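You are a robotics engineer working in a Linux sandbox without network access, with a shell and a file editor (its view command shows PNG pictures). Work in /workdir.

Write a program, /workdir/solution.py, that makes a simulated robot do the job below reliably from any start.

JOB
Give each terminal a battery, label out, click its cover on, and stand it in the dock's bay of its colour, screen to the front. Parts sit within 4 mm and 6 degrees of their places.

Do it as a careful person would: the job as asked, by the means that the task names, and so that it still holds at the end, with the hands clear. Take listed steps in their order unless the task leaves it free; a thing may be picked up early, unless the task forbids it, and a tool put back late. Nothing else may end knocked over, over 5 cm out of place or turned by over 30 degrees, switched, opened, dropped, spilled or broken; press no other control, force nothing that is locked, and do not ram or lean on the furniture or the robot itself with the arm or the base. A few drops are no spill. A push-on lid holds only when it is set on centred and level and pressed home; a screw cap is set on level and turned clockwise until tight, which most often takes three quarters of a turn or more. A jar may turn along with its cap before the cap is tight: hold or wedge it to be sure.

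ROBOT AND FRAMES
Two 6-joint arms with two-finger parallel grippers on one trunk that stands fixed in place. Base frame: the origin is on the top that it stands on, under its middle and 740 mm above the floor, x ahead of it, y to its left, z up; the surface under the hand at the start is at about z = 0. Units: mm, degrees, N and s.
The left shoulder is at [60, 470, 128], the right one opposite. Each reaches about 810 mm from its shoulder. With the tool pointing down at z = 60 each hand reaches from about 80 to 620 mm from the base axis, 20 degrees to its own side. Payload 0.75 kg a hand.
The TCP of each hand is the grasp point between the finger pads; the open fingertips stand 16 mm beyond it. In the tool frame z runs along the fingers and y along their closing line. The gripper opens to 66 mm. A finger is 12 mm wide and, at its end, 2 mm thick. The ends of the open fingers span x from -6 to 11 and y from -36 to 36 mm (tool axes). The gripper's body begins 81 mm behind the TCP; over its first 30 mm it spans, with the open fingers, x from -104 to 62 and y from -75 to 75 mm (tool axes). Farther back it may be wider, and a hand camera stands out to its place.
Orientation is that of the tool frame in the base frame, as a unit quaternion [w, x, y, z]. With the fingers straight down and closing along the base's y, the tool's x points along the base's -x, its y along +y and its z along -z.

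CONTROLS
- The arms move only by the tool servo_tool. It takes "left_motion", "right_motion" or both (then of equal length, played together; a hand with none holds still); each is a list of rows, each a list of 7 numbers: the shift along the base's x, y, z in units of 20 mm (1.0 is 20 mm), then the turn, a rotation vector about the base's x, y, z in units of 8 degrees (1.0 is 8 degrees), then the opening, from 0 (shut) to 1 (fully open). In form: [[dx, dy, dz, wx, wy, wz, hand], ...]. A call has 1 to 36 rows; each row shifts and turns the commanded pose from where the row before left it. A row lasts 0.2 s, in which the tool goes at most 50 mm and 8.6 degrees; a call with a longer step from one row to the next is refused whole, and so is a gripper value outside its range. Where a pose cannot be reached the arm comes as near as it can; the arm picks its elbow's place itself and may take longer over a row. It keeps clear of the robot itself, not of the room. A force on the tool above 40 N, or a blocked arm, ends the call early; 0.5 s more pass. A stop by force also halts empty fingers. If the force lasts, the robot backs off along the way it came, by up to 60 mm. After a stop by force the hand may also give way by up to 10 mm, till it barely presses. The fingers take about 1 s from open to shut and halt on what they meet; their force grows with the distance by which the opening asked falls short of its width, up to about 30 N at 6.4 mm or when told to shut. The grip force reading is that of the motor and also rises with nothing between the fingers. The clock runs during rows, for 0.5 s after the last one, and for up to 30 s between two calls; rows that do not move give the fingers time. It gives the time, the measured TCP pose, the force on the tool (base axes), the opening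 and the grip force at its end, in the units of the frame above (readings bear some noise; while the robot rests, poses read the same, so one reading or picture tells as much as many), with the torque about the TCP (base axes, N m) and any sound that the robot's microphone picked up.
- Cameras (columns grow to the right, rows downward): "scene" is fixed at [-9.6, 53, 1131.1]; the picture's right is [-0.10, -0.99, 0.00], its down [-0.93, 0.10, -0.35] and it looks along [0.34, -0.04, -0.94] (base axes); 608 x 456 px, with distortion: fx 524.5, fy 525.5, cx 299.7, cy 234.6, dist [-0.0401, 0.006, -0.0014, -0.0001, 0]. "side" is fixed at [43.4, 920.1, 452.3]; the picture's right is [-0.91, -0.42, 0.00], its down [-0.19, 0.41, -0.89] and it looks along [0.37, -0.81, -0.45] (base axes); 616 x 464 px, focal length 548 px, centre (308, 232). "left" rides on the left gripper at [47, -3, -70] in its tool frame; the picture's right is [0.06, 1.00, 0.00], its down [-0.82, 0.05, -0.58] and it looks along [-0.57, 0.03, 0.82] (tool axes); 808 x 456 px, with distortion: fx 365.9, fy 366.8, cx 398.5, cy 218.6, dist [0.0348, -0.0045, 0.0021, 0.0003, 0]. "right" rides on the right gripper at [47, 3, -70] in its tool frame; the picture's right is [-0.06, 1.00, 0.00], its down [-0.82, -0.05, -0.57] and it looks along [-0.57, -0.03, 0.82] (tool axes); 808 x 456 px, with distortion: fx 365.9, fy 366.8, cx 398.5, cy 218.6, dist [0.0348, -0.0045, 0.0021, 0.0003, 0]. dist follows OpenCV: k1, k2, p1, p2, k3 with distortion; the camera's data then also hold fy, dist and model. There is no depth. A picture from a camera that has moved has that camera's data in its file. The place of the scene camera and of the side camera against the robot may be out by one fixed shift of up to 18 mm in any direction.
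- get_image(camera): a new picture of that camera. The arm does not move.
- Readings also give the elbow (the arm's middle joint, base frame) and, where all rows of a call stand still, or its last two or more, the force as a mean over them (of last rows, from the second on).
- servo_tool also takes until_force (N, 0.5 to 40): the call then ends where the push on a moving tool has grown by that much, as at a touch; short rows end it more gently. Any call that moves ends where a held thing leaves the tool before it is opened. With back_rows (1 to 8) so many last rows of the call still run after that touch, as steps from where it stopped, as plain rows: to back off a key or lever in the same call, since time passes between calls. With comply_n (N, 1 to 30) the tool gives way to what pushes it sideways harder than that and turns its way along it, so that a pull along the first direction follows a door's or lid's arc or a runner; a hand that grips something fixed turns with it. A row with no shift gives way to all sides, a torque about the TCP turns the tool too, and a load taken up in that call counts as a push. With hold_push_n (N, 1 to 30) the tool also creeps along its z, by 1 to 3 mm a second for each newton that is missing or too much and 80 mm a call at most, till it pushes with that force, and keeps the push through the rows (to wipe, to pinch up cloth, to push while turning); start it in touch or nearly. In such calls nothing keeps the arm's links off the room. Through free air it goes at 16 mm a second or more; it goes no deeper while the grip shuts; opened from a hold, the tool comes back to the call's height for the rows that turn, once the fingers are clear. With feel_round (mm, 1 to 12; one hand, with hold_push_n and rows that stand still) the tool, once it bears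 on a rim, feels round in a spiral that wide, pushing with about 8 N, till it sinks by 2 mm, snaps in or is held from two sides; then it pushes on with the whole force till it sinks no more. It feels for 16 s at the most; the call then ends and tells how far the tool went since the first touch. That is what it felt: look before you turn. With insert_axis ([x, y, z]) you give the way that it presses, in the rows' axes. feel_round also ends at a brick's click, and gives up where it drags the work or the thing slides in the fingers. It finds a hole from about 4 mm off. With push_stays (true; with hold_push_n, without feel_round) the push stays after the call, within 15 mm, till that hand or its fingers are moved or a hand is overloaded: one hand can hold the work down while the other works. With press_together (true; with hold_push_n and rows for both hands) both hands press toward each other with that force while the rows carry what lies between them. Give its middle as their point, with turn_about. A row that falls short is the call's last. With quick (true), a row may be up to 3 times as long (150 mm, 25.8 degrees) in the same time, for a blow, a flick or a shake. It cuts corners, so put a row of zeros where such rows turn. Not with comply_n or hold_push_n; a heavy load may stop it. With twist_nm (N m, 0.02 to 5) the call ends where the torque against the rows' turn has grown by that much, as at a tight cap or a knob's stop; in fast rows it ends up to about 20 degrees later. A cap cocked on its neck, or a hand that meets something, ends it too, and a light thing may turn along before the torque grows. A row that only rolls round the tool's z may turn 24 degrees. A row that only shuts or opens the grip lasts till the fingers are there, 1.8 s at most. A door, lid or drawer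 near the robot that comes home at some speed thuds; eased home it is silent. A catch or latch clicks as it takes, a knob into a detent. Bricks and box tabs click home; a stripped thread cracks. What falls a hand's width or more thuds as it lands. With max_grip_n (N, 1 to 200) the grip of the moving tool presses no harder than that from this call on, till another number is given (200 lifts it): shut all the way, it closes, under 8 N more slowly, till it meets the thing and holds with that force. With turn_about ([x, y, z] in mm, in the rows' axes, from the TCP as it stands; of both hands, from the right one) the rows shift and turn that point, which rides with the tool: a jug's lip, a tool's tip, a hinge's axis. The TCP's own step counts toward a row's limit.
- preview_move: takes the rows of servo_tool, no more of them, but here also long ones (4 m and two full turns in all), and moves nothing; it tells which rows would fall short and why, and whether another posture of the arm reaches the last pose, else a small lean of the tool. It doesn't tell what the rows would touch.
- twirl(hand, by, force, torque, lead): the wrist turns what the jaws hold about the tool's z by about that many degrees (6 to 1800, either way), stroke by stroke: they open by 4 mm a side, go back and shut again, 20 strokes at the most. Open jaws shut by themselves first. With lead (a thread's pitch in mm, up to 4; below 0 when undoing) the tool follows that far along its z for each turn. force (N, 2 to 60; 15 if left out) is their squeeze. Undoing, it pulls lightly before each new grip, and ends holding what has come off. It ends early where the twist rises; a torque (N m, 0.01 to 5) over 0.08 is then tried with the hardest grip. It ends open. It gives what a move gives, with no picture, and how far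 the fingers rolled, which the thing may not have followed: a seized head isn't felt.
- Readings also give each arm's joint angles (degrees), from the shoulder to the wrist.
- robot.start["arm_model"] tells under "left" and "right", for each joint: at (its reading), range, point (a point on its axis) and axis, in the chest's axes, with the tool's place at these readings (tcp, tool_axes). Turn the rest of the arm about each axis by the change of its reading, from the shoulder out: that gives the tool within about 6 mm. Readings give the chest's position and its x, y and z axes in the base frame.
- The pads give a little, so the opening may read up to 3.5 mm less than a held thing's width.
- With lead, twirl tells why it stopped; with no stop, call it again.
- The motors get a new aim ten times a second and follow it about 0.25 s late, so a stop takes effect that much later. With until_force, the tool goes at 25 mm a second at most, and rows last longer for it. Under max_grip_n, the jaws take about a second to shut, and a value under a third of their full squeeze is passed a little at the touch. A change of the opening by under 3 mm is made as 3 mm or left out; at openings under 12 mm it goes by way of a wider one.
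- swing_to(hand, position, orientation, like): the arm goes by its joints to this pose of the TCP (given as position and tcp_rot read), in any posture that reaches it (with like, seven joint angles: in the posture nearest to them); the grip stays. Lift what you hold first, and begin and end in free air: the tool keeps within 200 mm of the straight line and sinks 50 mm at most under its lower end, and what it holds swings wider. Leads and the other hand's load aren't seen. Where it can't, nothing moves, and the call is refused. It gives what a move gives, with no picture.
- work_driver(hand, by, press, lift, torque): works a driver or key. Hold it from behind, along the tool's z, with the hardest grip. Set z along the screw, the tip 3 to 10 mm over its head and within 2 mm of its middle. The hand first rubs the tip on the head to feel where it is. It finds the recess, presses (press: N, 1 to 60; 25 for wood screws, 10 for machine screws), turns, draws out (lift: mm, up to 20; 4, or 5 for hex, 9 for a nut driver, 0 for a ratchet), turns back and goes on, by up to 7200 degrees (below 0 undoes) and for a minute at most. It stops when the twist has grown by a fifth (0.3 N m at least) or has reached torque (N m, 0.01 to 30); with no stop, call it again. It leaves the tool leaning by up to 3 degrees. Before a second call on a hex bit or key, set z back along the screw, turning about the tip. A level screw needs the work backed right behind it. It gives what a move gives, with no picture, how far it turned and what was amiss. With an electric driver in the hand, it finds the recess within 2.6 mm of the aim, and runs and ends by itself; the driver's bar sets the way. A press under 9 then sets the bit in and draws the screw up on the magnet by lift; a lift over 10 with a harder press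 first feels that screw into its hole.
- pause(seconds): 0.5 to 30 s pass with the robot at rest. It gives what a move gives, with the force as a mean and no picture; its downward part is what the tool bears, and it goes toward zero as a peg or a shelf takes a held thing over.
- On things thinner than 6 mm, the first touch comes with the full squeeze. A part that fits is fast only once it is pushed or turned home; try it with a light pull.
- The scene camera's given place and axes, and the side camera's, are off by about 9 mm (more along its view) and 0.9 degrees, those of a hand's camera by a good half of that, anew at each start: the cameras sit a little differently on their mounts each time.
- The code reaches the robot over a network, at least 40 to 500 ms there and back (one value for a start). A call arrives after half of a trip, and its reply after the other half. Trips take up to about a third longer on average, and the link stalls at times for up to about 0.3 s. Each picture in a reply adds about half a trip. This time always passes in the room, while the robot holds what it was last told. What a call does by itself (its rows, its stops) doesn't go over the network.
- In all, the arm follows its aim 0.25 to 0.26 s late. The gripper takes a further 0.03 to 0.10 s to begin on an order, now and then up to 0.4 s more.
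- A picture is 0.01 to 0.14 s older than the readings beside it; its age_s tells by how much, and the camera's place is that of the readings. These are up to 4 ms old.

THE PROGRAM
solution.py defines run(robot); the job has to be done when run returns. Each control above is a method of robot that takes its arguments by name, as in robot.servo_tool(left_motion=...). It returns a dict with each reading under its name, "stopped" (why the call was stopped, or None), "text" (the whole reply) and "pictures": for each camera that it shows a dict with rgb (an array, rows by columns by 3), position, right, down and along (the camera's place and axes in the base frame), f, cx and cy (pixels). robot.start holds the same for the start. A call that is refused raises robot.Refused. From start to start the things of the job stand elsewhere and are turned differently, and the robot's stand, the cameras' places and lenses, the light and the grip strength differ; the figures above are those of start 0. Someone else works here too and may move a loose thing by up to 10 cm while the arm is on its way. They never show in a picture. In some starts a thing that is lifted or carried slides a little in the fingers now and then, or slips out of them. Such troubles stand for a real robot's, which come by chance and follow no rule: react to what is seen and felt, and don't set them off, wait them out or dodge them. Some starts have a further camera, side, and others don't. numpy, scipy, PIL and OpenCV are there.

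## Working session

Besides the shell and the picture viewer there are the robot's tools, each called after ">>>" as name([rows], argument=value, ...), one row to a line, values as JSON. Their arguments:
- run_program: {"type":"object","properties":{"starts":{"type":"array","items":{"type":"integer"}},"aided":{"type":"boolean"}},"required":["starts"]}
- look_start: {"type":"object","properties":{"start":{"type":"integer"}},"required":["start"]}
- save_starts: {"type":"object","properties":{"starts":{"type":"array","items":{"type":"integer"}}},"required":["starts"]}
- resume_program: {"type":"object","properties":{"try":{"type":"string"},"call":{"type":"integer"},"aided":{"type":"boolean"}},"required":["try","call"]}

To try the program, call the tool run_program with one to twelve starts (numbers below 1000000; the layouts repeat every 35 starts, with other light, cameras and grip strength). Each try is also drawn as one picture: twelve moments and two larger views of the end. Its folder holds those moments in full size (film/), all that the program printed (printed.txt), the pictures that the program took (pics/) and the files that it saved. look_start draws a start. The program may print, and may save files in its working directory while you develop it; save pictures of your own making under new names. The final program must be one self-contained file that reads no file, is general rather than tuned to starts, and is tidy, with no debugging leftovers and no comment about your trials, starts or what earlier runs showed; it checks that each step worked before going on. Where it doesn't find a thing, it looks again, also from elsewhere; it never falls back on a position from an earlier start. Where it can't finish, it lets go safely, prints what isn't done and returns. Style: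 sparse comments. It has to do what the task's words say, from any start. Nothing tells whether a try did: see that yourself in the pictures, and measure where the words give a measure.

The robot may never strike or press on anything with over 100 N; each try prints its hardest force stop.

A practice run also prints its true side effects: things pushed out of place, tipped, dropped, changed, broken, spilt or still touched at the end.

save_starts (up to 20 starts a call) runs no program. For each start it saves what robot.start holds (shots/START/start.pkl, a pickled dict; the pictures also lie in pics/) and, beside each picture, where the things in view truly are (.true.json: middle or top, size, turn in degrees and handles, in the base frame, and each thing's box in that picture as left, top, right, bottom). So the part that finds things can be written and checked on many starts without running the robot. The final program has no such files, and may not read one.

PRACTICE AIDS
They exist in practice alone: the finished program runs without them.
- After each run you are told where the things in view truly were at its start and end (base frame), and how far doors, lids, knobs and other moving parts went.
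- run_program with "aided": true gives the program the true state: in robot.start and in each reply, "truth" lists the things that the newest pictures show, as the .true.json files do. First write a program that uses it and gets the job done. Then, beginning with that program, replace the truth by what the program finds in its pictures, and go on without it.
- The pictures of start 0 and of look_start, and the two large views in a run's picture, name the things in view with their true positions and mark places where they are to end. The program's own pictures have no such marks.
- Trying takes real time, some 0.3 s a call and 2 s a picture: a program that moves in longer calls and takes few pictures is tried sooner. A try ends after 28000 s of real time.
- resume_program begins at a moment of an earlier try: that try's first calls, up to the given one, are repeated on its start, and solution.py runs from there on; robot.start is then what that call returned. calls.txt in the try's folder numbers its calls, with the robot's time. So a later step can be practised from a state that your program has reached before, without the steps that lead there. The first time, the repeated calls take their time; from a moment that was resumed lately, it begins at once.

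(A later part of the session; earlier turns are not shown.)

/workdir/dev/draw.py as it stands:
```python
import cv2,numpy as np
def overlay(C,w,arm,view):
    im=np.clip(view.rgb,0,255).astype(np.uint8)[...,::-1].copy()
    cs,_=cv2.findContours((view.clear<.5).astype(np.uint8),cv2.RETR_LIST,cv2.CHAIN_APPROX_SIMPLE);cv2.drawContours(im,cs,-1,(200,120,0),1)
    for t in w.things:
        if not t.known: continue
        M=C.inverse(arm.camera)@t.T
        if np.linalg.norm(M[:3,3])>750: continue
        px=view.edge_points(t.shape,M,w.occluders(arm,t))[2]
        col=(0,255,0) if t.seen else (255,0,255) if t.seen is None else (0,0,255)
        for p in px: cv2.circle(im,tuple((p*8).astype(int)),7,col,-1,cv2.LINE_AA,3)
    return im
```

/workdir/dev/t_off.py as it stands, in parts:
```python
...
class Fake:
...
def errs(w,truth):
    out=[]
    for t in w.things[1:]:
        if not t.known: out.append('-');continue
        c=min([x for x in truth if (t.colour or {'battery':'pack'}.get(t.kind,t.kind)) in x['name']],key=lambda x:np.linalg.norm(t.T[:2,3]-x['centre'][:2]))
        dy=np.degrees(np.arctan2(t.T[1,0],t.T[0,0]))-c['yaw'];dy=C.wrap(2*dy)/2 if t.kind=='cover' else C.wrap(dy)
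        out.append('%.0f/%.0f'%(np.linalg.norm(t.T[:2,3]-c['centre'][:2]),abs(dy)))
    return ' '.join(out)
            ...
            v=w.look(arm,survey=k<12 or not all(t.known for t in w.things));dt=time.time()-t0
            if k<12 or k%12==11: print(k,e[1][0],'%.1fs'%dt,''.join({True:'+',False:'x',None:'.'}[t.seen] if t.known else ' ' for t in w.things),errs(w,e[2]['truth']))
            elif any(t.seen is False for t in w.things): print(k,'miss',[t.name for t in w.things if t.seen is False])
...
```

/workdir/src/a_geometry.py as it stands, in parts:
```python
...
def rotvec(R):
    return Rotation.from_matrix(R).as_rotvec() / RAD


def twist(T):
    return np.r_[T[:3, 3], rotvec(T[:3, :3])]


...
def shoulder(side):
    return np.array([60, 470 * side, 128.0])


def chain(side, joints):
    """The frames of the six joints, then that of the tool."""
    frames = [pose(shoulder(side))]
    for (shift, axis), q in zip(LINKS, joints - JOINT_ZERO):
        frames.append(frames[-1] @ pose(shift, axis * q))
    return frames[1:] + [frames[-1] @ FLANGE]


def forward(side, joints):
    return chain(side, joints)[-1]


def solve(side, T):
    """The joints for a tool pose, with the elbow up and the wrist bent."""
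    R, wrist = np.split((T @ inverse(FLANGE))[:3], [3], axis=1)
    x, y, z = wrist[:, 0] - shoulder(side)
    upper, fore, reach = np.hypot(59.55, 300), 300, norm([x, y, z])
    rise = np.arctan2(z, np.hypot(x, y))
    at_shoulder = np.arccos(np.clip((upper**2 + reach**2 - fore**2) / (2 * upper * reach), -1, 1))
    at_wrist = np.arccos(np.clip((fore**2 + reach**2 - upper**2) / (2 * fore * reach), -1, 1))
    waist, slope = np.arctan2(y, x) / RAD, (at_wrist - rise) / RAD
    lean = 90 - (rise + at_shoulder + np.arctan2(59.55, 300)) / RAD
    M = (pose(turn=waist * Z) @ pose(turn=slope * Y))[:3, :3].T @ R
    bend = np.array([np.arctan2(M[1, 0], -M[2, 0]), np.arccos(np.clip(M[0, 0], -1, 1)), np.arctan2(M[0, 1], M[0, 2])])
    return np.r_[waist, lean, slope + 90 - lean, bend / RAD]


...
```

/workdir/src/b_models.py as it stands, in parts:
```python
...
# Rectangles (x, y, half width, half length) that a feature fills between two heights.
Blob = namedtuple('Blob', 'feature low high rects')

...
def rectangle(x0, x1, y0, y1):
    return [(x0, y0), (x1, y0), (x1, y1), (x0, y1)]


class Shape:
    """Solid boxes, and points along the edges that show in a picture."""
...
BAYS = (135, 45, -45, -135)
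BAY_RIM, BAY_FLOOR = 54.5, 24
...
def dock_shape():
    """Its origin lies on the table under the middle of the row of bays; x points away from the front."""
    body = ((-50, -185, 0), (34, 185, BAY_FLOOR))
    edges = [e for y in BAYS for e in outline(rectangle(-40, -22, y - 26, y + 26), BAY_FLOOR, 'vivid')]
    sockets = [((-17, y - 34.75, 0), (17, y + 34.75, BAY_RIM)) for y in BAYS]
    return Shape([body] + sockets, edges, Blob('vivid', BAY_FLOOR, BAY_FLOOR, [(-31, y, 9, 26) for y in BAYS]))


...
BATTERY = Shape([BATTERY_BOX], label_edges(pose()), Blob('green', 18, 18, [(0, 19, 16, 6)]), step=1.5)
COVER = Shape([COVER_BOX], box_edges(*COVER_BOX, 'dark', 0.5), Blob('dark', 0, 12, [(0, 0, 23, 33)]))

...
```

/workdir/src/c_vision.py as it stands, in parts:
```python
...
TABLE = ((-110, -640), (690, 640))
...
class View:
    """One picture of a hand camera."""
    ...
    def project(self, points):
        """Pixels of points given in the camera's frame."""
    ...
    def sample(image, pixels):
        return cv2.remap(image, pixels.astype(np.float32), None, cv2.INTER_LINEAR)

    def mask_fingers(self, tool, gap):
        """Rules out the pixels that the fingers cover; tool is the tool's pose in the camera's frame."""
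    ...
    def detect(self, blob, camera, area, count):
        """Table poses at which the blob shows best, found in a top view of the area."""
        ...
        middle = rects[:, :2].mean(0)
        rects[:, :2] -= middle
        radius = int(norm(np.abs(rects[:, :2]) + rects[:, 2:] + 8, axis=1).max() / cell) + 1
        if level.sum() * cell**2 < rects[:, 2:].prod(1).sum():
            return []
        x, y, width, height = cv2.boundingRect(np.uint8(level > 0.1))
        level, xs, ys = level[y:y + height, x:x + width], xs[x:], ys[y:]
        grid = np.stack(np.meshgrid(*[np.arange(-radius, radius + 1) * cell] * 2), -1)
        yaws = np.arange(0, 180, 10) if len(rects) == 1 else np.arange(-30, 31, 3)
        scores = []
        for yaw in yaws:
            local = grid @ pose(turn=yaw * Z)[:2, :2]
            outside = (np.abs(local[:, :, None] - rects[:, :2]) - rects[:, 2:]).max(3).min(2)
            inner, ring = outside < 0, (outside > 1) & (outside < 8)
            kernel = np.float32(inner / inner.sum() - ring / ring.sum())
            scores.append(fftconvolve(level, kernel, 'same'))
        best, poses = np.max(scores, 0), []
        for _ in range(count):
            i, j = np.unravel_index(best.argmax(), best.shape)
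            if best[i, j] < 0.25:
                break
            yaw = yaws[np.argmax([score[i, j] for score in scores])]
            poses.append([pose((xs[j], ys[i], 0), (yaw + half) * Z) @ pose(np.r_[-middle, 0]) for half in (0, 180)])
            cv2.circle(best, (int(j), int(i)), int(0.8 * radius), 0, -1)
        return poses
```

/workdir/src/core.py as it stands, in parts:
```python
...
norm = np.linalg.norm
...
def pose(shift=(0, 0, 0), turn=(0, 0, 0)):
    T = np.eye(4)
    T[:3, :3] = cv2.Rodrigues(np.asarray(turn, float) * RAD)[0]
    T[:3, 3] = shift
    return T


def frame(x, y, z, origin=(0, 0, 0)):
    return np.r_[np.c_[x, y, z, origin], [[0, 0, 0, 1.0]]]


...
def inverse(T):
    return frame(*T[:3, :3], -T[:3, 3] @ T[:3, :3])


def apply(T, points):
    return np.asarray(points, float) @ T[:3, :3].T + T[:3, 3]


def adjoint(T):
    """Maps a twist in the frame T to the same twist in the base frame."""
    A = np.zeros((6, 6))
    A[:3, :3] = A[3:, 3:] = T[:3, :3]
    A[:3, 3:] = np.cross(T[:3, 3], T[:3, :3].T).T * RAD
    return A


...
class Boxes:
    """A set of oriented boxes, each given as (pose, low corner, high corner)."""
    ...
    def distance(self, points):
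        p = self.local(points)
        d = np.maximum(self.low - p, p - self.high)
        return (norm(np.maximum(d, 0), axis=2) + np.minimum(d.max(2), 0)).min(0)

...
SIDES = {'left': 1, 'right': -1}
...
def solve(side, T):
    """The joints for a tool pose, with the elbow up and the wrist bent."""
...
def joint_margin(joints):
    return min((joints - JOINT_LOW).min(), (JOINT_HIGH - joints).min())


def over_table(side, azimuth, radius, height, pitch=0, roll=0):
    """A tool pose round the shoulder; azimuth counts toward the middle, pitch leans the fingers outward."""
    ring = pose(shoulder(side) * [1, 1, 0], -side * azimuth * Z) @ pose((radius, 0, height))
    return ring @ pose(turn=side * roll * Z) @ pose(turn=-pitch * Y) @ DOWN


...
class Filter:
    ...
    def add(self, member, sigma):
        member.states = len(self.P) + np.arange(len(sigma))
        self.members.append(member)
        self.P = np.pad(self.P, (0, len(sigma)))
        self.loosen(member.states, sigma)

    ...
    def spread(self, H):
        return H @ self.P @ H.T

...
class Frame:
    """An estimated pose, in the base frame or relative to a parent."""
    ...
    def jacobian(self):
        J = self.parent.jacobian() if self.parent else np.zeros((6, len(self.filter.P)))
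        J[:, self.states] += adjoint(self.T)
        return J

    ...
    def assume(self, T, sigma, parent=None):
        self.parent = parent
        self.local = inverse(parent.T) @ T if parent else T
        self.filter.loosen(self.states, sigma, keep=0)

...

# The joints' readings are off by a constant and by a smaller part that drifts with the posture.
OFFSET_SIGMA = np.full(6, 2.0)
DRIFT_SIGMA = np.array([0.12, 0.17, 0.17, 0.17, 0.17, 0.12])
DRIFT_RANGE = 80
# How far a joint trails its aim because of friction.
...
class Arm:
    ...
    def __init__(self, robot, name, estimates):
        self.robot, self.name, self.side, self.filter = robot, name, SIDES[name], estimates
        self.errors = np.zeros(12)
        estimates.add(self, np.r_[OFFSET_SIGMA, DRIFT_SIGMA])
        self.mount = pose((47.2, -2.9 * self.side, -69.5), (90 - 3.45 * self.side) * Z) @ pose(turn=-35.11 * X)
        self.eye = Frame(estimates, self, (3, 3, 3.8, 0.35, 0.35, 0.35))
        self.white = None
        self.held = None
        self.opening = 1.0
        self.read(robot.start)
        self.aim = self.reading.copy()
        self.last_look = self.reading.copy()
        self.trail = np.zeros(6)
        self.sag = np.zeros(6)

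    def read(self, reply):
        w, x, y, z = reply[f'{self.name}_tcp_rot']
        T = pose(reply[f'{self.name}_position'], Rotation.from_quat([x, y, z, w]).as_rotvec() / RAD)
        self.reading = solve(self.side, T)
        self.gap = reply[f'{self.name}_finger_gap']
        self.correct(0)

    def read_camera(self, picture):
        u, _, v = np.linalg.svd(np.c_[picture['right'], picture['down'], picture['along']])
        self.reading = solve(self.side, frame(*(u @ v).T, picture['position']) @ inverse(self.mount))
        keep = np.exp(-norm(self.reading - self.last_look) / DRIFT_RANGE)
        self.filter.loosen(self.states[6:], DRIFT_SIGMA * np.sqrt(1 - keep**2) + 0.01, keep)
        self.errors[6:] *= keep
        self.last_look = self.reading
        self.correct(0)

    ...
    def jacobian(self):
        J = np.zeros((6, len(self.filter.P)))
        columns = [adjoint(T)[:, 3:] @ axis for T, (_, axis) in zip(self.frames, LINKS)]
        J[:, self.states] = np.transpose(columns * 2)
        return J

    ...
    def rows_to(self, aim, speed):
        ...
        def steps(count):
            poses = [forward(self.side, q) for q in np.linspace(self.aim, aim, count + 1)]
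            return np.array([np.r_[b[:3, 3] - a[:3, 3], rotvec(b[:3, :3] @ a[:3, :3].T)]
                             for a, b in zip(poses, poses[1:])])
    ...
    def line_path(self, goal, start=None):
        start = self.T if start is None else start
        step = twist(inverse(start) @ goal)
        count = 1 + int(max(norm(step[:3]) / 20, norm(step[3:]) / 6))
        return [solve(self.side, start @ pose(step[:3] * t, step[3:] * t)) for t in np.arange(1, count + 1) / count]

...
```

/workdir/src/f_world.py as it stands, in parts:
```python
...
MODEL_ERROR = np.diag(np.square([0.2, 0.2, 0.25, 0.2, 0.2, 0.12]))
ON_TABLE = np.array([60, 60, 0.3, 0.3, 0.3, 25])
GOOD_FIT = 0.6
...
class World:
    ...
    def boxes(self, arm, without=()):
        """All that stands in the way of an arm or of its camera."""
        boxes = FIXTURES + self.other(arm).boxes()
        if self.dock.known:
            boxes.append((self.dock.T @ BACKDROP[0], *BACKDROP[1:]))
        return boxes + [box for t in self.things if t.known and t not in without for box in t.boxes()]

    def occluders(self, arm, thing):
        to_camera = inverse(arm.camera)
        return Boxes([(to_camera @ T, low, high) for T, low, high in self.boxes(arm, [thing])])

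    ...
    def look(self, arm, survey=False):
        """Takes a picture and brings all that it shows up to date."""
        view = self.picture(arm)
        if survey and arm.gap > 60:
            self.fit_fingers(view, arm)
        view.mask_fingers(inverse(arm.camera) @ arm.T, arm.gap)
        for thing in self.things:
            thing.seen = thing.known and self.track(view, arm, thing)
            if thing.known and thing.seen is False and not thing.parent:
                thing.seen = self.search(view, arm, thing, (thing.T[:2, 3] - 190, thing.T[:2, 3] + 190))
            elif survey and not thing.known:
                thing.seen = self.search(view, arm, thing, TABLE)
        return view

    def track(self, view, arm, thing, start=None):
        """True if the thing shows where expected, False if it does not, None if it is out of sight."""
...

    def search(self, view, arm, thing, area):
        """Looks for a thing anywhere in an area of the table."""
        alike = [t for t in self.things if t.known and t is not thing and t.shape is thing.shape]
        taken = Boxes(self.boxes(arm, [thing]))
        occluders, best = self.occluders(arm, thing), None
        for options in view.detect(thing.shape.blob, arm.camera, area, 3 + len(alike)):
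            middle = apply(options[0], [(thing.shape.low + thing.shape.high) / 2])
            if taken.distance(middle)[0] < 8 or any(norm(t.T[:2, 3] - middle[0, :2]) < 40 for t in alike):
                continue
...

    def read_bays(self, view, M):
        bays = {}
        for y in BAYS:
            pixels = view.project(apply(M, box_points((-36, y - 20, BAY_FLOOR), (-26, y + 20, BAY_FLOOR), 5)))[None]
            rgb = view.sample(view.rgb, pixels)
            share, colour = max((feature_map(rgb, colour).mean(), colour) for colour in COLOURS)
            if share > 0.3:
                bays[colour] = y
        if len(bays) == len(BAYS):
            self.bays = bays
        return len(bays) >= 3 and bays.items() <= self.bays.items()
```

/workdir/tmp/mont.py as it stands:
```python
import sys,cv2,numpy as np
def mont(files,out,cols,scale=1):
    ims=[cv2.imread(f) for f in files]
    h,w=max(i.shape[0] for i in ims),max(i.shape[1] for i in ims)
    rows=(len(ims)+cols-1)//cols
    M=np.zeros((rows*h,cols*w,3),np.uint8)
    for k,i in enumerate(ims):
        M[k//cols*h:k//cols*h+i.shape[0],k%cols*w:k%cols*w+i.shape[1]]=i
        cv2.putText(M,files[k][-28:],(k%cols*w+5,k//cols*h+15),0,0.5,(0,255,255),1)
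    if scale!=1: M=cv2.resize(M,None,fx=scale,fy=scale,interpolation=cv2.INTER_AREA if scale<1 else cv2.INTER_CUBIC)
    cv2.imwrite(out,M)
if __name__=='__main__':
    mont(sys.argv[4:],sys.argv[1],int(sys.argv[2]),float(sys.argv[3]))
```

```bash
cd /workdir/src; cat > /workdir/dev/ed.py <<'E'
def sub(f,a,b):
    f='/workdir/src/'+f;s=open(f).read();assert s.count(a)==1,(f,a,s.count(a));open(f,'w').write(s.replace(a,b))
def between(f,a,b,new):
    """replace from marker a up to (not including) marker b"""
    f='/workdir/src/'+f;s=open(f).read();assert s.count(a)==1,(f,a,s.count(a));i=s.index(a);j=s.index(b,i+1) if b else len(s);open(f,'w').write(s[:i]+new+s[j:])
E
PYTHONPATH=/workdir/dev python3 - <<'E'
from ed import *
sub('b_models.py',"Blob = namedtuple('Blob', 'feature low high rects')","Blob = namedtuple('Blob', 'feature low high rects yaws ways', defaults=(range(0, 180, 10), (0, 180)))")
sub('b_models.py',"""    return Shape([body] + sockets, edges, Blob('vivid', BAY_FLOOR, BAY_FLOOR, [(-31, y, 9, 26) for y in BAYS]))""",
"""    patches = Blob('vivid', BAY_FLOOR, BAY_FLOOR, [(-31, y, 9, 26) for y in BAYS], range(-45, 46, 3), [0])
    return Shape([body] + sockets, edges, patches)""")
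sub('b_models.py',"Blob('dark', 0, 12, [(0, 0, 23, 33)]))","Blob('dark', 0, 12, [(0, 0, 23, 33)], ways=[0]))")
sub('c_vision.py',"        yaws = np.arange(0, 180, 10) if len(rects) == 1 else np.arange(-30, 31, 3)\n","")
sub('c_vision.py',"for yaw in yaws:","for yaw in blob.yaws:")
sub('c_vision.py',"yaw = yaws[np","yaw = blob.yaws[np")
sub('c_vision.py',"(yaw + half) * Z) @ pose(np.r_[-middle, 0]) for half in (0, 180)]","(yaw + way) * Z) @ pose(np.r_[-middle, 0]) for way in blob.ways]")
between('f_world.py',"    def search(","    def read_bays",'''    def try_pose(self, view, arm, thing, T):
        """How well the thing fits near the table pose T, and its fitted pose in the camera's frame."""
        H = adjoint(inverse(T)) @ arm.eye.jacobian()
        prior = self.filter.spread(H) + np.diag(ON_TABLE**2) + MODEL_ERROR
        expected = inverse(arm.camera) @ T
        reach = int(np.clip(7 * view.focal[0] / norm(expected[:3, 3]), 7, 28))
        fit = view.fit(thing.shape, expected, prior, self.occluders(arm, thing), reach=reach)
        if not fit or np.sqrt(np.diag(fit.covariance)[:2].max()) > 6:
            return 0, None
        if fit.shift[2:5] @ np.linalg.solve(prior[2:5, 2:5], fit.shift[2:5]) > 20:
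            return 0, None
        return fit.quality, expected @ pose(fit.shift[:3], fit.shift[3:])

    def search(self, view, arm, thing, area):
        """Looks for a thing anywhere in an area of the table."""
        alike = [t for t in self.things if t.known and t is not thing and t.kind == thing.kind and not t.colour]
        taken = Boxes(self.boxes(arm, [thing]))
        found = []
        for options in view.detect(thing.shape.blob, arm.camera, area, 3 + len(alike)):
            middle = apply(options[0], [(thing.shape.low + thing.shape.high) / 2])
            if taken.distance(middle)[0] < 8 or any(norm(t.T[:2, 3] - middle[0, :2]) < 40 for t in alike):
                continue
            fits = sorted(((*self.try_pose(view, arm, thing, T), T) for T in options), key=lambda fit: -fit[0])
            if fits[0][0] > max([0.72] + [fit[0] + 0.12 for fit in fits[1:]]):
                found.append(fits[0])
        if not found:
            return False
        _, M, T = max(found, key=lambda fit: fit[0])
        if thing is self.dock and not self.read_bays(view, M):
            return False
        if thing.known and self.track(view, arm, thing, M):
            return True
        thing.assume(T, ON_TABLE)
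        thing.known = True
        return self.track(view, arm, thing, M)

''')
sub('f_world.py',"thing.seen = thing.known and self.track(view, arm, thing)\n            if thing.known and thing.seen is False and not thing.parent:","thing.seen = self.track(view, arm, thing) if thing.known else None\n            if thing.seen is False and not thing.parent:")
sub('f_world.py',"thing.seen = self.search(view, arm, thing, TABLE)","thing.seen = self.search(view, arm, thing, TABLE) or None")
E
cat [a-f]_*.py > core.py; cd ../dev; sed -i 's/if k<12 or k%12==11/if k%15==14/' t_off.py; python3 t_off.py 007_start{0,1,7} | cut -c1-120
cat > /tmp/q.py <<'E'
import sys;sys.path[:0]=['/workdir/src','/workdir/dev']
from t_off import *
from core import *
d=pickle.load(open('/workdir/shots/1/start.pkl','rb'));r=Fake();r.start=d;w=World(r);arm=w.left
v=View(d['pictures']['left'],np.ones(3)*150);v.mask_fingers(inverse(arm.mount),66)
G=np.stack(np.meshgrid(np.arange(-80,680,15.),np.arange(-60,620,15.),[15.]),-1).reshape(-1,3);rr=norm(G[:,:2]-[60,470],axis=1);G=G[(rr>140)&(rr<620)]
cand=[];cov=[]
for c in product(range(-15,106,15),(220,280,340),(280,),(-20,0,15),(-90,-45,0,45,90)):
    T=over_table(1,*c);q=solve(1,T)
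    if joint_margin(q)<3 or norm(T[:2,3])<260 or T[1,3]>560: continue
    Tc=T@arm.mount;ok=np.ones(len(G),bool)
    for o in([25,0,0],[-25,0,0],[0,25,0],[0,-25,0]):
        p=apply(inverse(Tc),G+o);ok&=(v.sample(v.clear,v.project(p)[None])[0]>.99)&(p[:,2]>0)&(norm(p,axis=1)<540)
    cand.append(c);cov.append(ok)
cov=np.array(cov);left=np.ones(len(G),bool)
for i in range(9):
    k=(cov&left).sum(1).argmax();left&=~cov[k];print(cand[k],'%.2f'%left.mean(),end='; ')
E
python3 /tmp/q.py
```

```text
1 miss ['green terminal']
14 l 0.2s ++.++..  +... 12/0 12/1 11/0 11/1 10/0 11/0 - - 10/0 10/0 8/0 9/0
29 l 0.2s .++++..  .... 12/0 13/1 11/0 12/1 10/0 11/0 - - 11/0 10/0 8/0 9/0
31 miss ['dock', 'red terminal', 'green terminal', 'blue terminal']
32 miss ['dock', 'red terminal', 'green terminal']
33 miss ['dock', 'red terminal']
44 r 0.2s +..+...+ .+.+ 12/1 13/1 10/0 12/1 7/1 9/1 5/0 - 8/1 7/1 3/1 5/1
48 miss ['battery']
55 miss ['battery']
56 miss ['battery']
57 miss ['battery']
59 r 0.1s ++.+.+...++.. 12/1 13/1 10/1 12/1 7/1 9/1 5/0 147/169 8/1 6/1 2/1 5/1
{'red': 135, 'yellow': 45, 'green': -45, 'blue': -135} [503.7 -15.7   1.2   0.   -1.2  -0.6]
[array([ 0.5, -0.4,  0.1, -2.6, -3.3,  0.2]), array([-2.2, -0.8,  0.6,  3.8, -1.1,  0.3])] [array([ 1.9,  3.9, -1.7, -0.
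14 l 0.1s ..+....  .... 12/1 8/1 14/1 11/1 21/1 14/1 - - 17/1 17/1 20/1 24/1
29 l 0.2s +++++.+  .+.. 11/1 8/0 13/1 11/1 19/1 13/1 - - 16/1 16/1 18/1 21/1
30 miss ['dock', 'green terminal']
31 miss ['dock', 'red terminal', 'yellow terminal']
44 r 0.2s +..+.... +++. 6/0 7/1 5/0 6/0 4/0 5/0 4/0 - 4/0 5/0 4/0 4/0
59 r 0.1s .....+.+ ..+. 6/0 7/1 5/0 6/0 4/0 44/7 4/0 - 4/0 5/0 4/0 5/0
{'red': 135, 'yellow': 45, 'green': -45, 'blue': -135} [500.3 -13.2   0.4  -0.   -0.8  -0.2]
[array([-1. , -0.2,  0.3,  2.3, -2.8,  2.3]), array([-0.1,  0.4, -0.3,  0. , -0.7,  0.4])] [array([ 0.3,  1.4,  4.7, -0.
11 miss ['red terminal']
14 l 0.3s +..+.+   +.+  6/1 7/1 6/1 6/1 8/0 - - - 8/0 12/0 11/1 -
29 l 0.2s .....++. +.+  6/1 6/1 7/1 7/1 8/0 8/1 11/0 - 8/0 12/0 11/1 -
31 miss ['dock', 'red terminal', 'green terminal', 'blue terminal']
32 miss ['dock', 'red terminal', 'green terminal', 'blue terminal']
33 miss ['dock', 'green terminal']
34 miss ['dock', 'red terminal', 'green terminal', 'blue terminal']
35 miss ['dock', 'green terminal']
39 miss ['battery']
44 r 0.1s +......+.++++ 5/1 4/1 5/1 5/1 6/0 6/1 8/0 9/0 6/0 9/0 8/0 9/0
55 miss ['green terminal', 'battery']
56 miss ['battery']
57 miss ['green terminal']
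59 r 0.1s .......++.+++ 5/1 4/1 5/1 5/1 6/0 6/1 8/0 9/0 6/0 9/0 8/0 8/0
{'red': 135, 'yellow': 45, 'green': -45, 'blue': -135} [499.6  43.6   0.7  -0.   -1.2   0.5]
[array([-0.1,  0.2,  0.1,  1.8, -0.2,  1.1]), array([ 0.4,  0. , -0.1,  0.3, -2.5,  2. ])] [array([-0.1,  1.2, -0.6,  0.
(45, 220, 280, -20, 0) 0.61; (15, 340, 280, -20, 45) 0.38; (60, 280, 280, -20, -45) 0.18; (30, 280, 280, -20, 0) 0.11; (60, 280, 280, -20, -90) 0.06; (0, 220, 280, 15, 90) 0.03; (75, 220, 280, 15, -90) 0.02; (75, 220, 280, 0, -45) 0.01; (-15, 340, 280, -20, 90) 0.01; 
```

```bash
cd /workdir/dev; cat > /tmp/q.py <<'E'
import sys;sys.path[:0]=['/workdir/src','/workdir/dev']
from t_off import *
LS={'0':([-.14,-1.42,1.74,-2.23,-3.64,-1.53],[-1.01,-1.25,1.03,3.43,-1.05,.5]),'1':([-1.48,-.91,1.13,2.55,-2.86,1.4],[.24,.31,.09,.14,-.81,.65]),'7':([-.67,.48,.08,1.68,-.48,.95],[.53,-.92,1.57,.16,-3.04,2])}
C.ON_TABLE[:]=[60,60,.15,.1,.1,25]
def go(run,init,loose=60):
    C.ON_TABLE[[0,1,5]]=loose,loose,loose/2.4
    st,log=pickle.load(open(f'/workdir/runs/007_start{run}/log.pkl','rb'));r=Fake();r.start=st;w=C.World(r)
    if init:
        for a,e in zip(w.arms,LS[run]): a.errors[:6]=e
    L={'left':[],'right':[]}
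    for e in log:
        if e[0]=='servo': last=e[2]
        elif e[1] in C.SIDES: L[e[1]].append((last,e))
    for k,(last,e) in enumerate(x for p in zip(L['left'],L['right']) for x in p):
        for a in w.arms: a.read(last)
        r.next=e[2];arm=w.left if e[1]=='left' else w.right
        w.look(arm,survey=k<20)
    print(run,init,errs(w,e[2]['truth']),*[a.errors[:6]-e for a,e in zip(w.arms,LS[run])],np.sqrt(np.diag(w.filter.P))[:6])
for run in '017':
    go(run,0);go(run,1);go(run,0,300)
E
python3 /tmp/q.py
```

```text
0 0 11/1 12/1 10/0 11/1 6/1 5/0 8/1 - 8/1 6/1 2/1 4/1 [ 0.7  1.  -1.6 -0.3  0.4  1.7] [-1.1  0.5 -0.5  0.4  0.1 -0.2] [0.1 0.1 0.1 0.1 0.1 0.1]
0 1 11/1 12/1 10/0 11/1 4/0 8/1 - - 8/1 6/1 2/1 4/1 [ 0.7  1.1 -1.7 -0.4  0.5  1.6] [-1.2  0.5 -0.5  0.4  0.1 -0.2] [0.1 0.1 0.1 0.1 0.1 0.1]
0 0 11/1 12/1 10/0 11/1 5/0 8/1 - - 8/1 6/1 2/1 4/1 [ 0.7  1.1 -1.7 -0.3  0.5  1.6] [-1.1  0.5 -0.5  0.4  0.1 -0.1] [0.1 0.1 0.1 0.1 0.1 0.1]
1 0 6/0 7/1 6/0 6/0 4/0 4/0 44/7 - 5/0 5/0 4/0 5/0 [ 0.5  0.7 -0.9 -0.2  0.1  0.9] [-0.4  0.1 -0.4 -0.1  0.1 -0.2] [0.1 0.1 0.1 0.1 0.1 0.1]
1 1 6/0 7/1 5/0 6/0 4/0 4/0 44/7 - 5/0 4/0 4/0 5/0 [ 0.4  0.7 -0.9 -0.2  0.   0.9] [-0.4  0.1 -0.4 -0.1  0.1 -0.2] [0.1 0.1 0.1 0.1 0.1 0.1]
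1 0 6/0 7/1 6/0 6/0 4/0 4/0 44/7 - 5/0 5/0 4/0 5/0 [ 0.5  0.7 -0.9 -0.2  0.1  0.9] [-0.4  0.1 -0.4 -0.1  0.1 -0.2] [0.1 0.1 0.1 0.1 0.1 0.1]
7 0 5/1 - 5/1 6/1 6/0 6/1 9/0 - 9/0 8/0 6/0 9/0 [ 0.6 -0.3 -0.   0.1  0.3  0.1] [-0.2  1.  -1.6  0.2  0.5  0.1] [0.1 0.1 0.1 0.1 0.1 0.1]
7 1 5/1 5/1 5/1 6/1 6/0 6/1 9/0 - 9/0 8/0 6/0 9/0 [ 0.6 -0.4  0.   0.1  0.3  0.1] [-0.1  1.  -1.6  0.1  0.5  0.1] [0.1 0.1 0.1 0.1 0.1 0.1]
7 0 5/1 - 5/1 6/1 6/0 6/1 9/0 - 9/0 8/0 6/0 9/0 [ 0.6 -0.3 -0.   0.1  0.3  0.1] [-0.2  1.  -1.6  0.2  0.5  0.1] [0.1 0.1 0.1 0.1 0.1 0.1]
```

```bash
cd /workdir/dev; cat > /tmp/q.py <<'E'
import sys;sys.path[:0]=['/workdir/src','/workdir/dev']
from t_off import *
from scipy.optimize import least_squares
np.set_printoptions(precision=1)
def tq(q):
    a1=np.radians(q[1]);f=np.radians(q[1]+q[2]-90);T=C.forward(1,q);az=np.radians(q[0]);rad=np.array([np.cos(az),np.sin(az),0])
    el=59.55*np.cos(a1)+300*np.sin(a1);fo=300*np.cos(f);to=T[:3,2]@rad*100
    return np.array([0,(el*2+fo*1.3+to*.8)/1000,(fo*1.3+to*.8)/400,0,to/100,0])
def fk(s,q,d):
    T=C.pose(C.shoulder(s))
    for j,((sh,ax),a) in enumerate(zip(C.LINKS,q-C.JOINT_ZERO)): T=T@C.pose(sh+d[j,:3],d[j,3:])@C.pose(turn=ax*a)
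    return T@C.FLANGE
M={'none':[],'comp':[('c',j,2) for j in(1,2,4)],'basexyz':[('d',j,8) for j in(0,1,2)],'tilt':[('d',j,1) for j in(3,4)],'len':[('d',j,4) for j in(14,18)],'gain':[('g',j,1) for j in range(6)],'dirn':[('s',j,1) for j in range(6)]}
M['base+comp']=M['basexyz']+M['comp'];M['all']=M['base+comp']+M['tilt']+M['len']+M['dirn']
DD=[]
for run in('007_start0','007_start1','007_start7'):
  V=pickle.load(open(f'/workdir/tmp/{run}bb.pkl','rb'))
  for h,s in C.SIDES.items():
    mount=C.pose((47.2,-2.9*s,-69.5),(90-3.45*s)*C.Z)@C.pose(turn=-35.11*C.X);D=[];pv=None
    for v in V:
        if v['h']!=h: continue
        q=C.solve(s,v['cam'].T@C.inverse(mount));sg=np.sign(q-pv) if pv is not None else 0*q;pv=q
        if v.get('fit') and np.mean(np.abs(v['fit']['r'])<1.5)>.8: D.append((q,v['fit']['Tc'],np.linalg.inv(np.linalg.cholesky(np.linalg.inv(v['fit']['H']+1e-6*np.eye(6))+np.diag([.3,.3,.3,.01,.01,.01]))),tq(q),sg))
    DD.append((s,mount,D))
for name,ex in M.items():
    print(name,end=': ')
    for s,mount,D in DD:
        def res(x):
            P={k:np.zeros(36) for k in 'cdgs'}
            for (k,j,_),v in zip(ex,x[12:]): P[k][j]=v
            o=[]
            for q,Tc,W,t,sg in D:
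                T=fk(s,q+x[:6]+P['c'][:6]*t+P['g'][:6]*np.radians(q)+P['s'][:6]*sg,P['d'].reshape(6,6))@C.pose(x[6:9],x[9:12])@mount
                o.append(W@np.r_[Tc[:3,3]-T[:3,3],C.rotvec(Tc[:3,:3]@T[:3,:3].T)])
            return np.r_[np.ravel(o),x/np.r_[[3]*6,4,4,4,.4,.4,.4,[e[2] for e in ex]]]
        r=least_squares(res,np.zeros(12+len(ex)),max_nfev=6)
        print('%.2f'%np.sqrt(2*r.cost/len(D)/6),r.x[12:] if len(ex)<7 else '',end=' | ')
    print()
E
python3 /tmp/q.py
```

```text
none: 1.34 [] | 1.13 [] | 1.65 [] | 0.58 [] | 0.97 [] | 1.14 [] | 
comp: 1.25 [ 0.6 -0.1 -0.5] | 1.06 [ 0.6 -0.   0.2] | 1.53 [ 0.1 -1.9 -0.7] | 0.54 [ 0.2 -0.1 -0.3] | 0.96 [-0.1 -0.4 -0.2] | 0.91 [ 0.8  1.  -0.7] | 
basexyz: 0.66 [-8.7  2.3 -0.5] | 0.51 [-3.9 -2.9 -3.6] | 0.58 [-7.8 -1.   0.2] | 0.47 [-2.4 -0.1  2.6] | 0.61 [ 0.  -2.2  3.6] | 0.51 [-6.7 -1.4 -0.2] | 
tilt: 1.28 [0.4 0.6] | 0.93 [-0.5  0.9] | 1.52 [0.3 0.8] | 0.53 [-0.  -0.3] | 0.89 [-0.1 -0.5] | 1.08 [-0.5  0.3] | 
len: 1.21 [-0.6 -3.6] | 1.01 [-1.7 -1.7] | 1.52 [ 3.9 -1.9] | 0.53 [ 0.5 -1.3] | 0.90 [1.6 0.1] | 0.95 [ 0.5 -3.4] | 
gain: 1.18 [ 0.2  0.4  0.1 -0.4  0.3  0.1] | 0.76 [ 0.5  0.1 -0.3 -0.3 -0.5  0. ] | 1.26 [ 0.4  1.   0.8 -0.   0.9  0.1] | 0.54 [-0.   0.2  0.1  0.3  0.2 -0. ] | 0.76 [-0.3  0.2  0.3  0.7  0.5 -0. ] | 0.73 [ 0.3  0.5  0.  -0.2  0.2  0.1] | 
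dirn: 1.26 [ 0.   0.1  0.  -0.1  0.1  0. ] | 1.01 [ 0.1  0.  -0.1 -0.   0.   0.1] | 1.55 [0.1 0.1 0.1 0.  0.  0.1] | 0.55 [-0.  -0.   0.   0.  -0.   0.1] | 0.89 [-0.1  0.   0.   0.  -0.  -0. ] | 1.01 [ 0.   0.1  0.  -0.   0.1  0.1] | 
base+comp: 0.64 [-8.8  2.3 -1.2 -0.1 -0.3 -0.2] | 0.50 [-3.9 -2.9 -3.6 -0.  -0.5  0.1] | 0.58 [-7.7 -0.9 -0.3 -0.1 -0.2 -0.2] | 0.47 [-2.3  0.   2.2  0.1  0.  -0.1] | 0.56 [ 0.1 -2.6  3.2  0.3  0.6  0. ] | 0.48 [-6.  -1.2 -0.9  0.2  0.5 -0.2] | 
all: 0.58  | 0.41  | 0.51  | 0.40  | 0.51  | 0.43  | 
```

```bash
cd /workdir/src; PYTHONPATH=/workdir/dev python3 - <<'E'
from ed import *
f='a_geometry.py'
sub(f,"def chain(side, joints):","def chain(origin, joints):")
sub(f,"frames = [pose(shoulder(side))]","frames = [pose(origin)]")
sub(f,"def forward(side, joints):\n    return chain(side, joints)[-1]","def forward(origin, joints):\n    return chain(origin, joints)[-1]")
sub(f,"def solve(side, T):","def solve(origin, T):")
sub(f,"wrist[:, 0] - shoulder(side)","wrist[:, 0] - origin")
f='e_arm.py'
sub(f,"""# The joints' readings are off by a constant and by a smaller part that drifts with the posture.
OFFSET_SIGMA = np.full(6, 2.0)
DRIFT_SIGMA = np.array([0.12, 0.17, 0.17, 0.17, 0.17, 0.12])""","""# The joints' readings are off by a constant and by a smaller part that drifts with the posture.
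OFFSET_SIGMA = np.full(6, 2.0)
DRIFT_SIGMA = np.array([0.06, 0.09, 0.09, 0.09, 0.09, 0.07])
SHOULDER_SIGMA = np.full(3, 4.0)""")
sub(f,"self.errors = np.zeros(12)\n        estimates.add(self, np.r_[OFFSET_SIGMA, DRIFT_SIGMA])","self.nominal = shoulder(self.side)\n        self.errors = np.zeros(15)\n        estimates.add(self, np.r_[OFFSET_SIGMA, DRIFT_SIGMA, SHOULDER_SIGMA])")
sub(f,"self.reading = solve(self.side, T)","self.reading = solve(self.nominal, T)")
sub(f,"self.reading = solve(self.side, frame","self.reading = solve(self.nominal, frame")
sub(f,"self.states[6:], DRIFT_SIGMA * np.sqrt(1 - keep**2) + 0.01, keep)\n        self.errors[6:] *= keep","self.states[6:12], DRIFT_SIGMA * np.sqrt(1 - keep**2) + 0.005, keep)\n        self.errors[6:12] *= keep")
sub(f,"self.errors[6:]\n        *self.frames, self.T = chain(self.side, self.joints)","self.errors[6:12]\n        self.shoulder = self.nominal + self.errors[12:]\n        *self.frames, self.T = chain(self.shoulder, self.joints)\n\n    def solve(self, T):\n        return solve(self.shoulder, T)")
sub(f,"np.transpose(columns * 2)","np.c_[np.transpose(columns * 2), np.eye(6, 3)]")
sub(f,"forward(self.side, q)","forward(self.nominal, q)")
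sub(f,"[solve(self.side, start @","[self.solve(start @")
sub('f_world.py',"ON_TABLE = np.array([60, 60, 0.3, 0.3, 0.3, 25])","ON_TABLE = np.array([150, 150, 0.2, 0.15, 0.15, 60])")
sub('b_models.py',"rectangle(-40, -22, y - 26, y + 26), BAY_FLOOR,","rectangle(-40.15, -21.85, y - 26.1, y + 26.1), BAY_FLOOR - 0.2,")
E
cat [a-f]_*.py > core.py; cd ../dev;  python3 t_off.py 007_start{0,1,7} | cut -c1-150
```

```text
1 miss ['green terminal']
2 miss ['yellow terminal']
14 l 0.2s ++.++    +... 11/0 12/1 10/0 11/1 - - - - 9/1 7/1 7/1 5/1
29 l 0.2s .++++    .... 11/1 12/1 9/0 11/1 - - - - 8/1 6/1 5/1 3/1
31 miss ['dock', 'red terminal', 'green terminal', 'blue terminal']
32 miss ['dock', 'red terminal', 'green terminal']
33 miss ['dock']
44 r 0.1s +..+.+.. .++. 10/1 12/1 8/0 10/1 4/0 7/0 5/1 - 7/1 5/1 4/1 3/1
48 miss ['battery']
55 miss ['battery']
56 miss ['battery']
57 miss ['battery']
59 r 0.1s +..+...+.++.. 10/1 12/1 9/0 11/1 5/0 8/0 6/0 147/169 8/1 6/1 5/1 4/1
{'red': 135, 'yellow': 45, 'green': -45, 'blue': -135} [502.4 -15.9   1.   -0.   -0.4  -0.5]
[array([ 0.2, -0.3, -0.4, -2.5, -2.9, -0.2]), array([-1.7, -0.5, -0. ,  3.7, -0.8,  0.7])] [array([ 1.9,  3.8, -1.7, -0.2, -0.8, -0.5]), array([-0.5, 
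14 l 0.1s ..+...   .... 12/1 9/1 14/1 11/1 22/1 - - - 18/1 17/1 20/1 24/1
29 l 0.2s +++++.+  .+.. 11/1 9/0 14/1 11/1 20/1 14/1 - - 17/1 16/1 19/1 22/1
30 miss ['dock', 'green terminal']
31 miss ['dock', 'red terminal', 'yellow terminal']
44 r 0.2s +..+.... +++. 8/0 8/0 9/1 9/0 9/0 8/0 9/0 - 8/0 9/0 9/0 9/0
59 r 0.1s .....+.+ ..+. 8/0 8/0 9/1 8/0 9/0 40/7 9/0 - 8/0 9/0 9/0 9/0
{'red': 135, 'yellow': 45, 'green': -45, 'blue': -135} [503.2  -9.5   0.3  -0.   -0.1   0. ]
[array([-0.7, -0.2,  0.4,  2.4, -2.9,  2.4]), array([ 0. ,  0.4, -0.2,  0.1, -0.9,  0.3])] [array([ 0.3,  1.4,  4.7, -0.7,  0.2, -0.3]), array([-0.6, 
11 miss ['red terminal']
14 l 0.3s +..+.+   +.+  7/1 7/179 8/1 8/1 10/1 - - - 10/0 15/1 14/1 -
25 miss ['yellow terminal']
29 l 0.2s .....++. +.+  8/1 6/179 8/1 8/1 10/1 12/1 16/1 - 11/0 16/1 15/1 -
39 miss ['battery']
44 r 0.1s +......+.++++ 7/1 6/179 7/1 7/1 8/0 8/1 10/0 11/0 8/0 12/0 11/0 11/0
55 miss ['battery']
56 miss ['battery']
59 r 0.1s .......++.+++ 7/1 6/179 7/1 7/1 8/0 8/1 10/0 12/0 8/0 12/0 11/0 11/0
{'red': 135, 'yellow': 45, 'green': -45, 'blue': -135} [501.1  45.1   0.4  -0.   -0.3   0.6]
[array([ 0.1,  0.2,  0.3,  1.7, -0.4,  1.1]), array([ 0.4,  0.1,  0.1,  0.3, -2.8,  2. ])] [array([-0.1,  1.2, -0.6,  0.5, -0.2, -0. ]), array([ 2. , 
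```

```bash
cd /workdir/dev; cat > /tmp/q.py <<'E'
import sys;sys.path[:0]=['/workdir/src','/workdir/dev']
from t_off import *
asm=C.Frame.assume
def assume(s,T,*a,**k):
    asm(s,T,*a,**k)
    if s.kind=='battery': print(run,K,s.known,C.twist(T)[[0,1,5]])
C.Frame.assume=assume
for run in '01':
    st,log=pickle.load(open(f'/workdir/runs/007_start{run}/log.pkl','rb'));r=Fake();r.start=st;w=C.World(r);K=0
    for e in log:
        if e[0]=='servo':
            for a in w.arms: a.read(e[2])
        elif e[1] in C.SIDES:
            r.next=e[2];arm=w.left if e[1]=='left' else w.right;w.look(arm,survey=True);K+=1
    print([(t['centre'][:2],t['yaw']) for t in e[2]['truth'] if 'pack' in t['name']])
E
python3 /tmp/q.py; cd ..;python3 tmp/mont.py tmp/m.png 2 0.9 tmp/o_0_{03,47,48,55}.jpg
```

```text
0 32 False [ 248.1 -305.5 -110. ]
0 34 False [417.4 -72.  -10. ]
0 40 False [ 239.7 -200.    90. ]
0 49 False [367.3  75.  180. ]
[([509.0, -364.0], -123.0), ([411.0, -68.0], -12.0), ([235.0, -196.0], 98.0), ([237.0, -296.0], -116.0)]
1 3 False [ 266.  -355.3   80. ]
1 18 False [367.4  90.   80. ]
1 30 False [ 248.5 -465.2  -40. ]
1 50 True [326.2  66.5  90. ]
1 58 True [326.6  67.6  90. ]
[([356.0, 86.0], 83.0), ([247.0, -460.0], -42.0), ([230.0, -363.0], 78.0), ([124.0, -106.0], 80.0)]
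```

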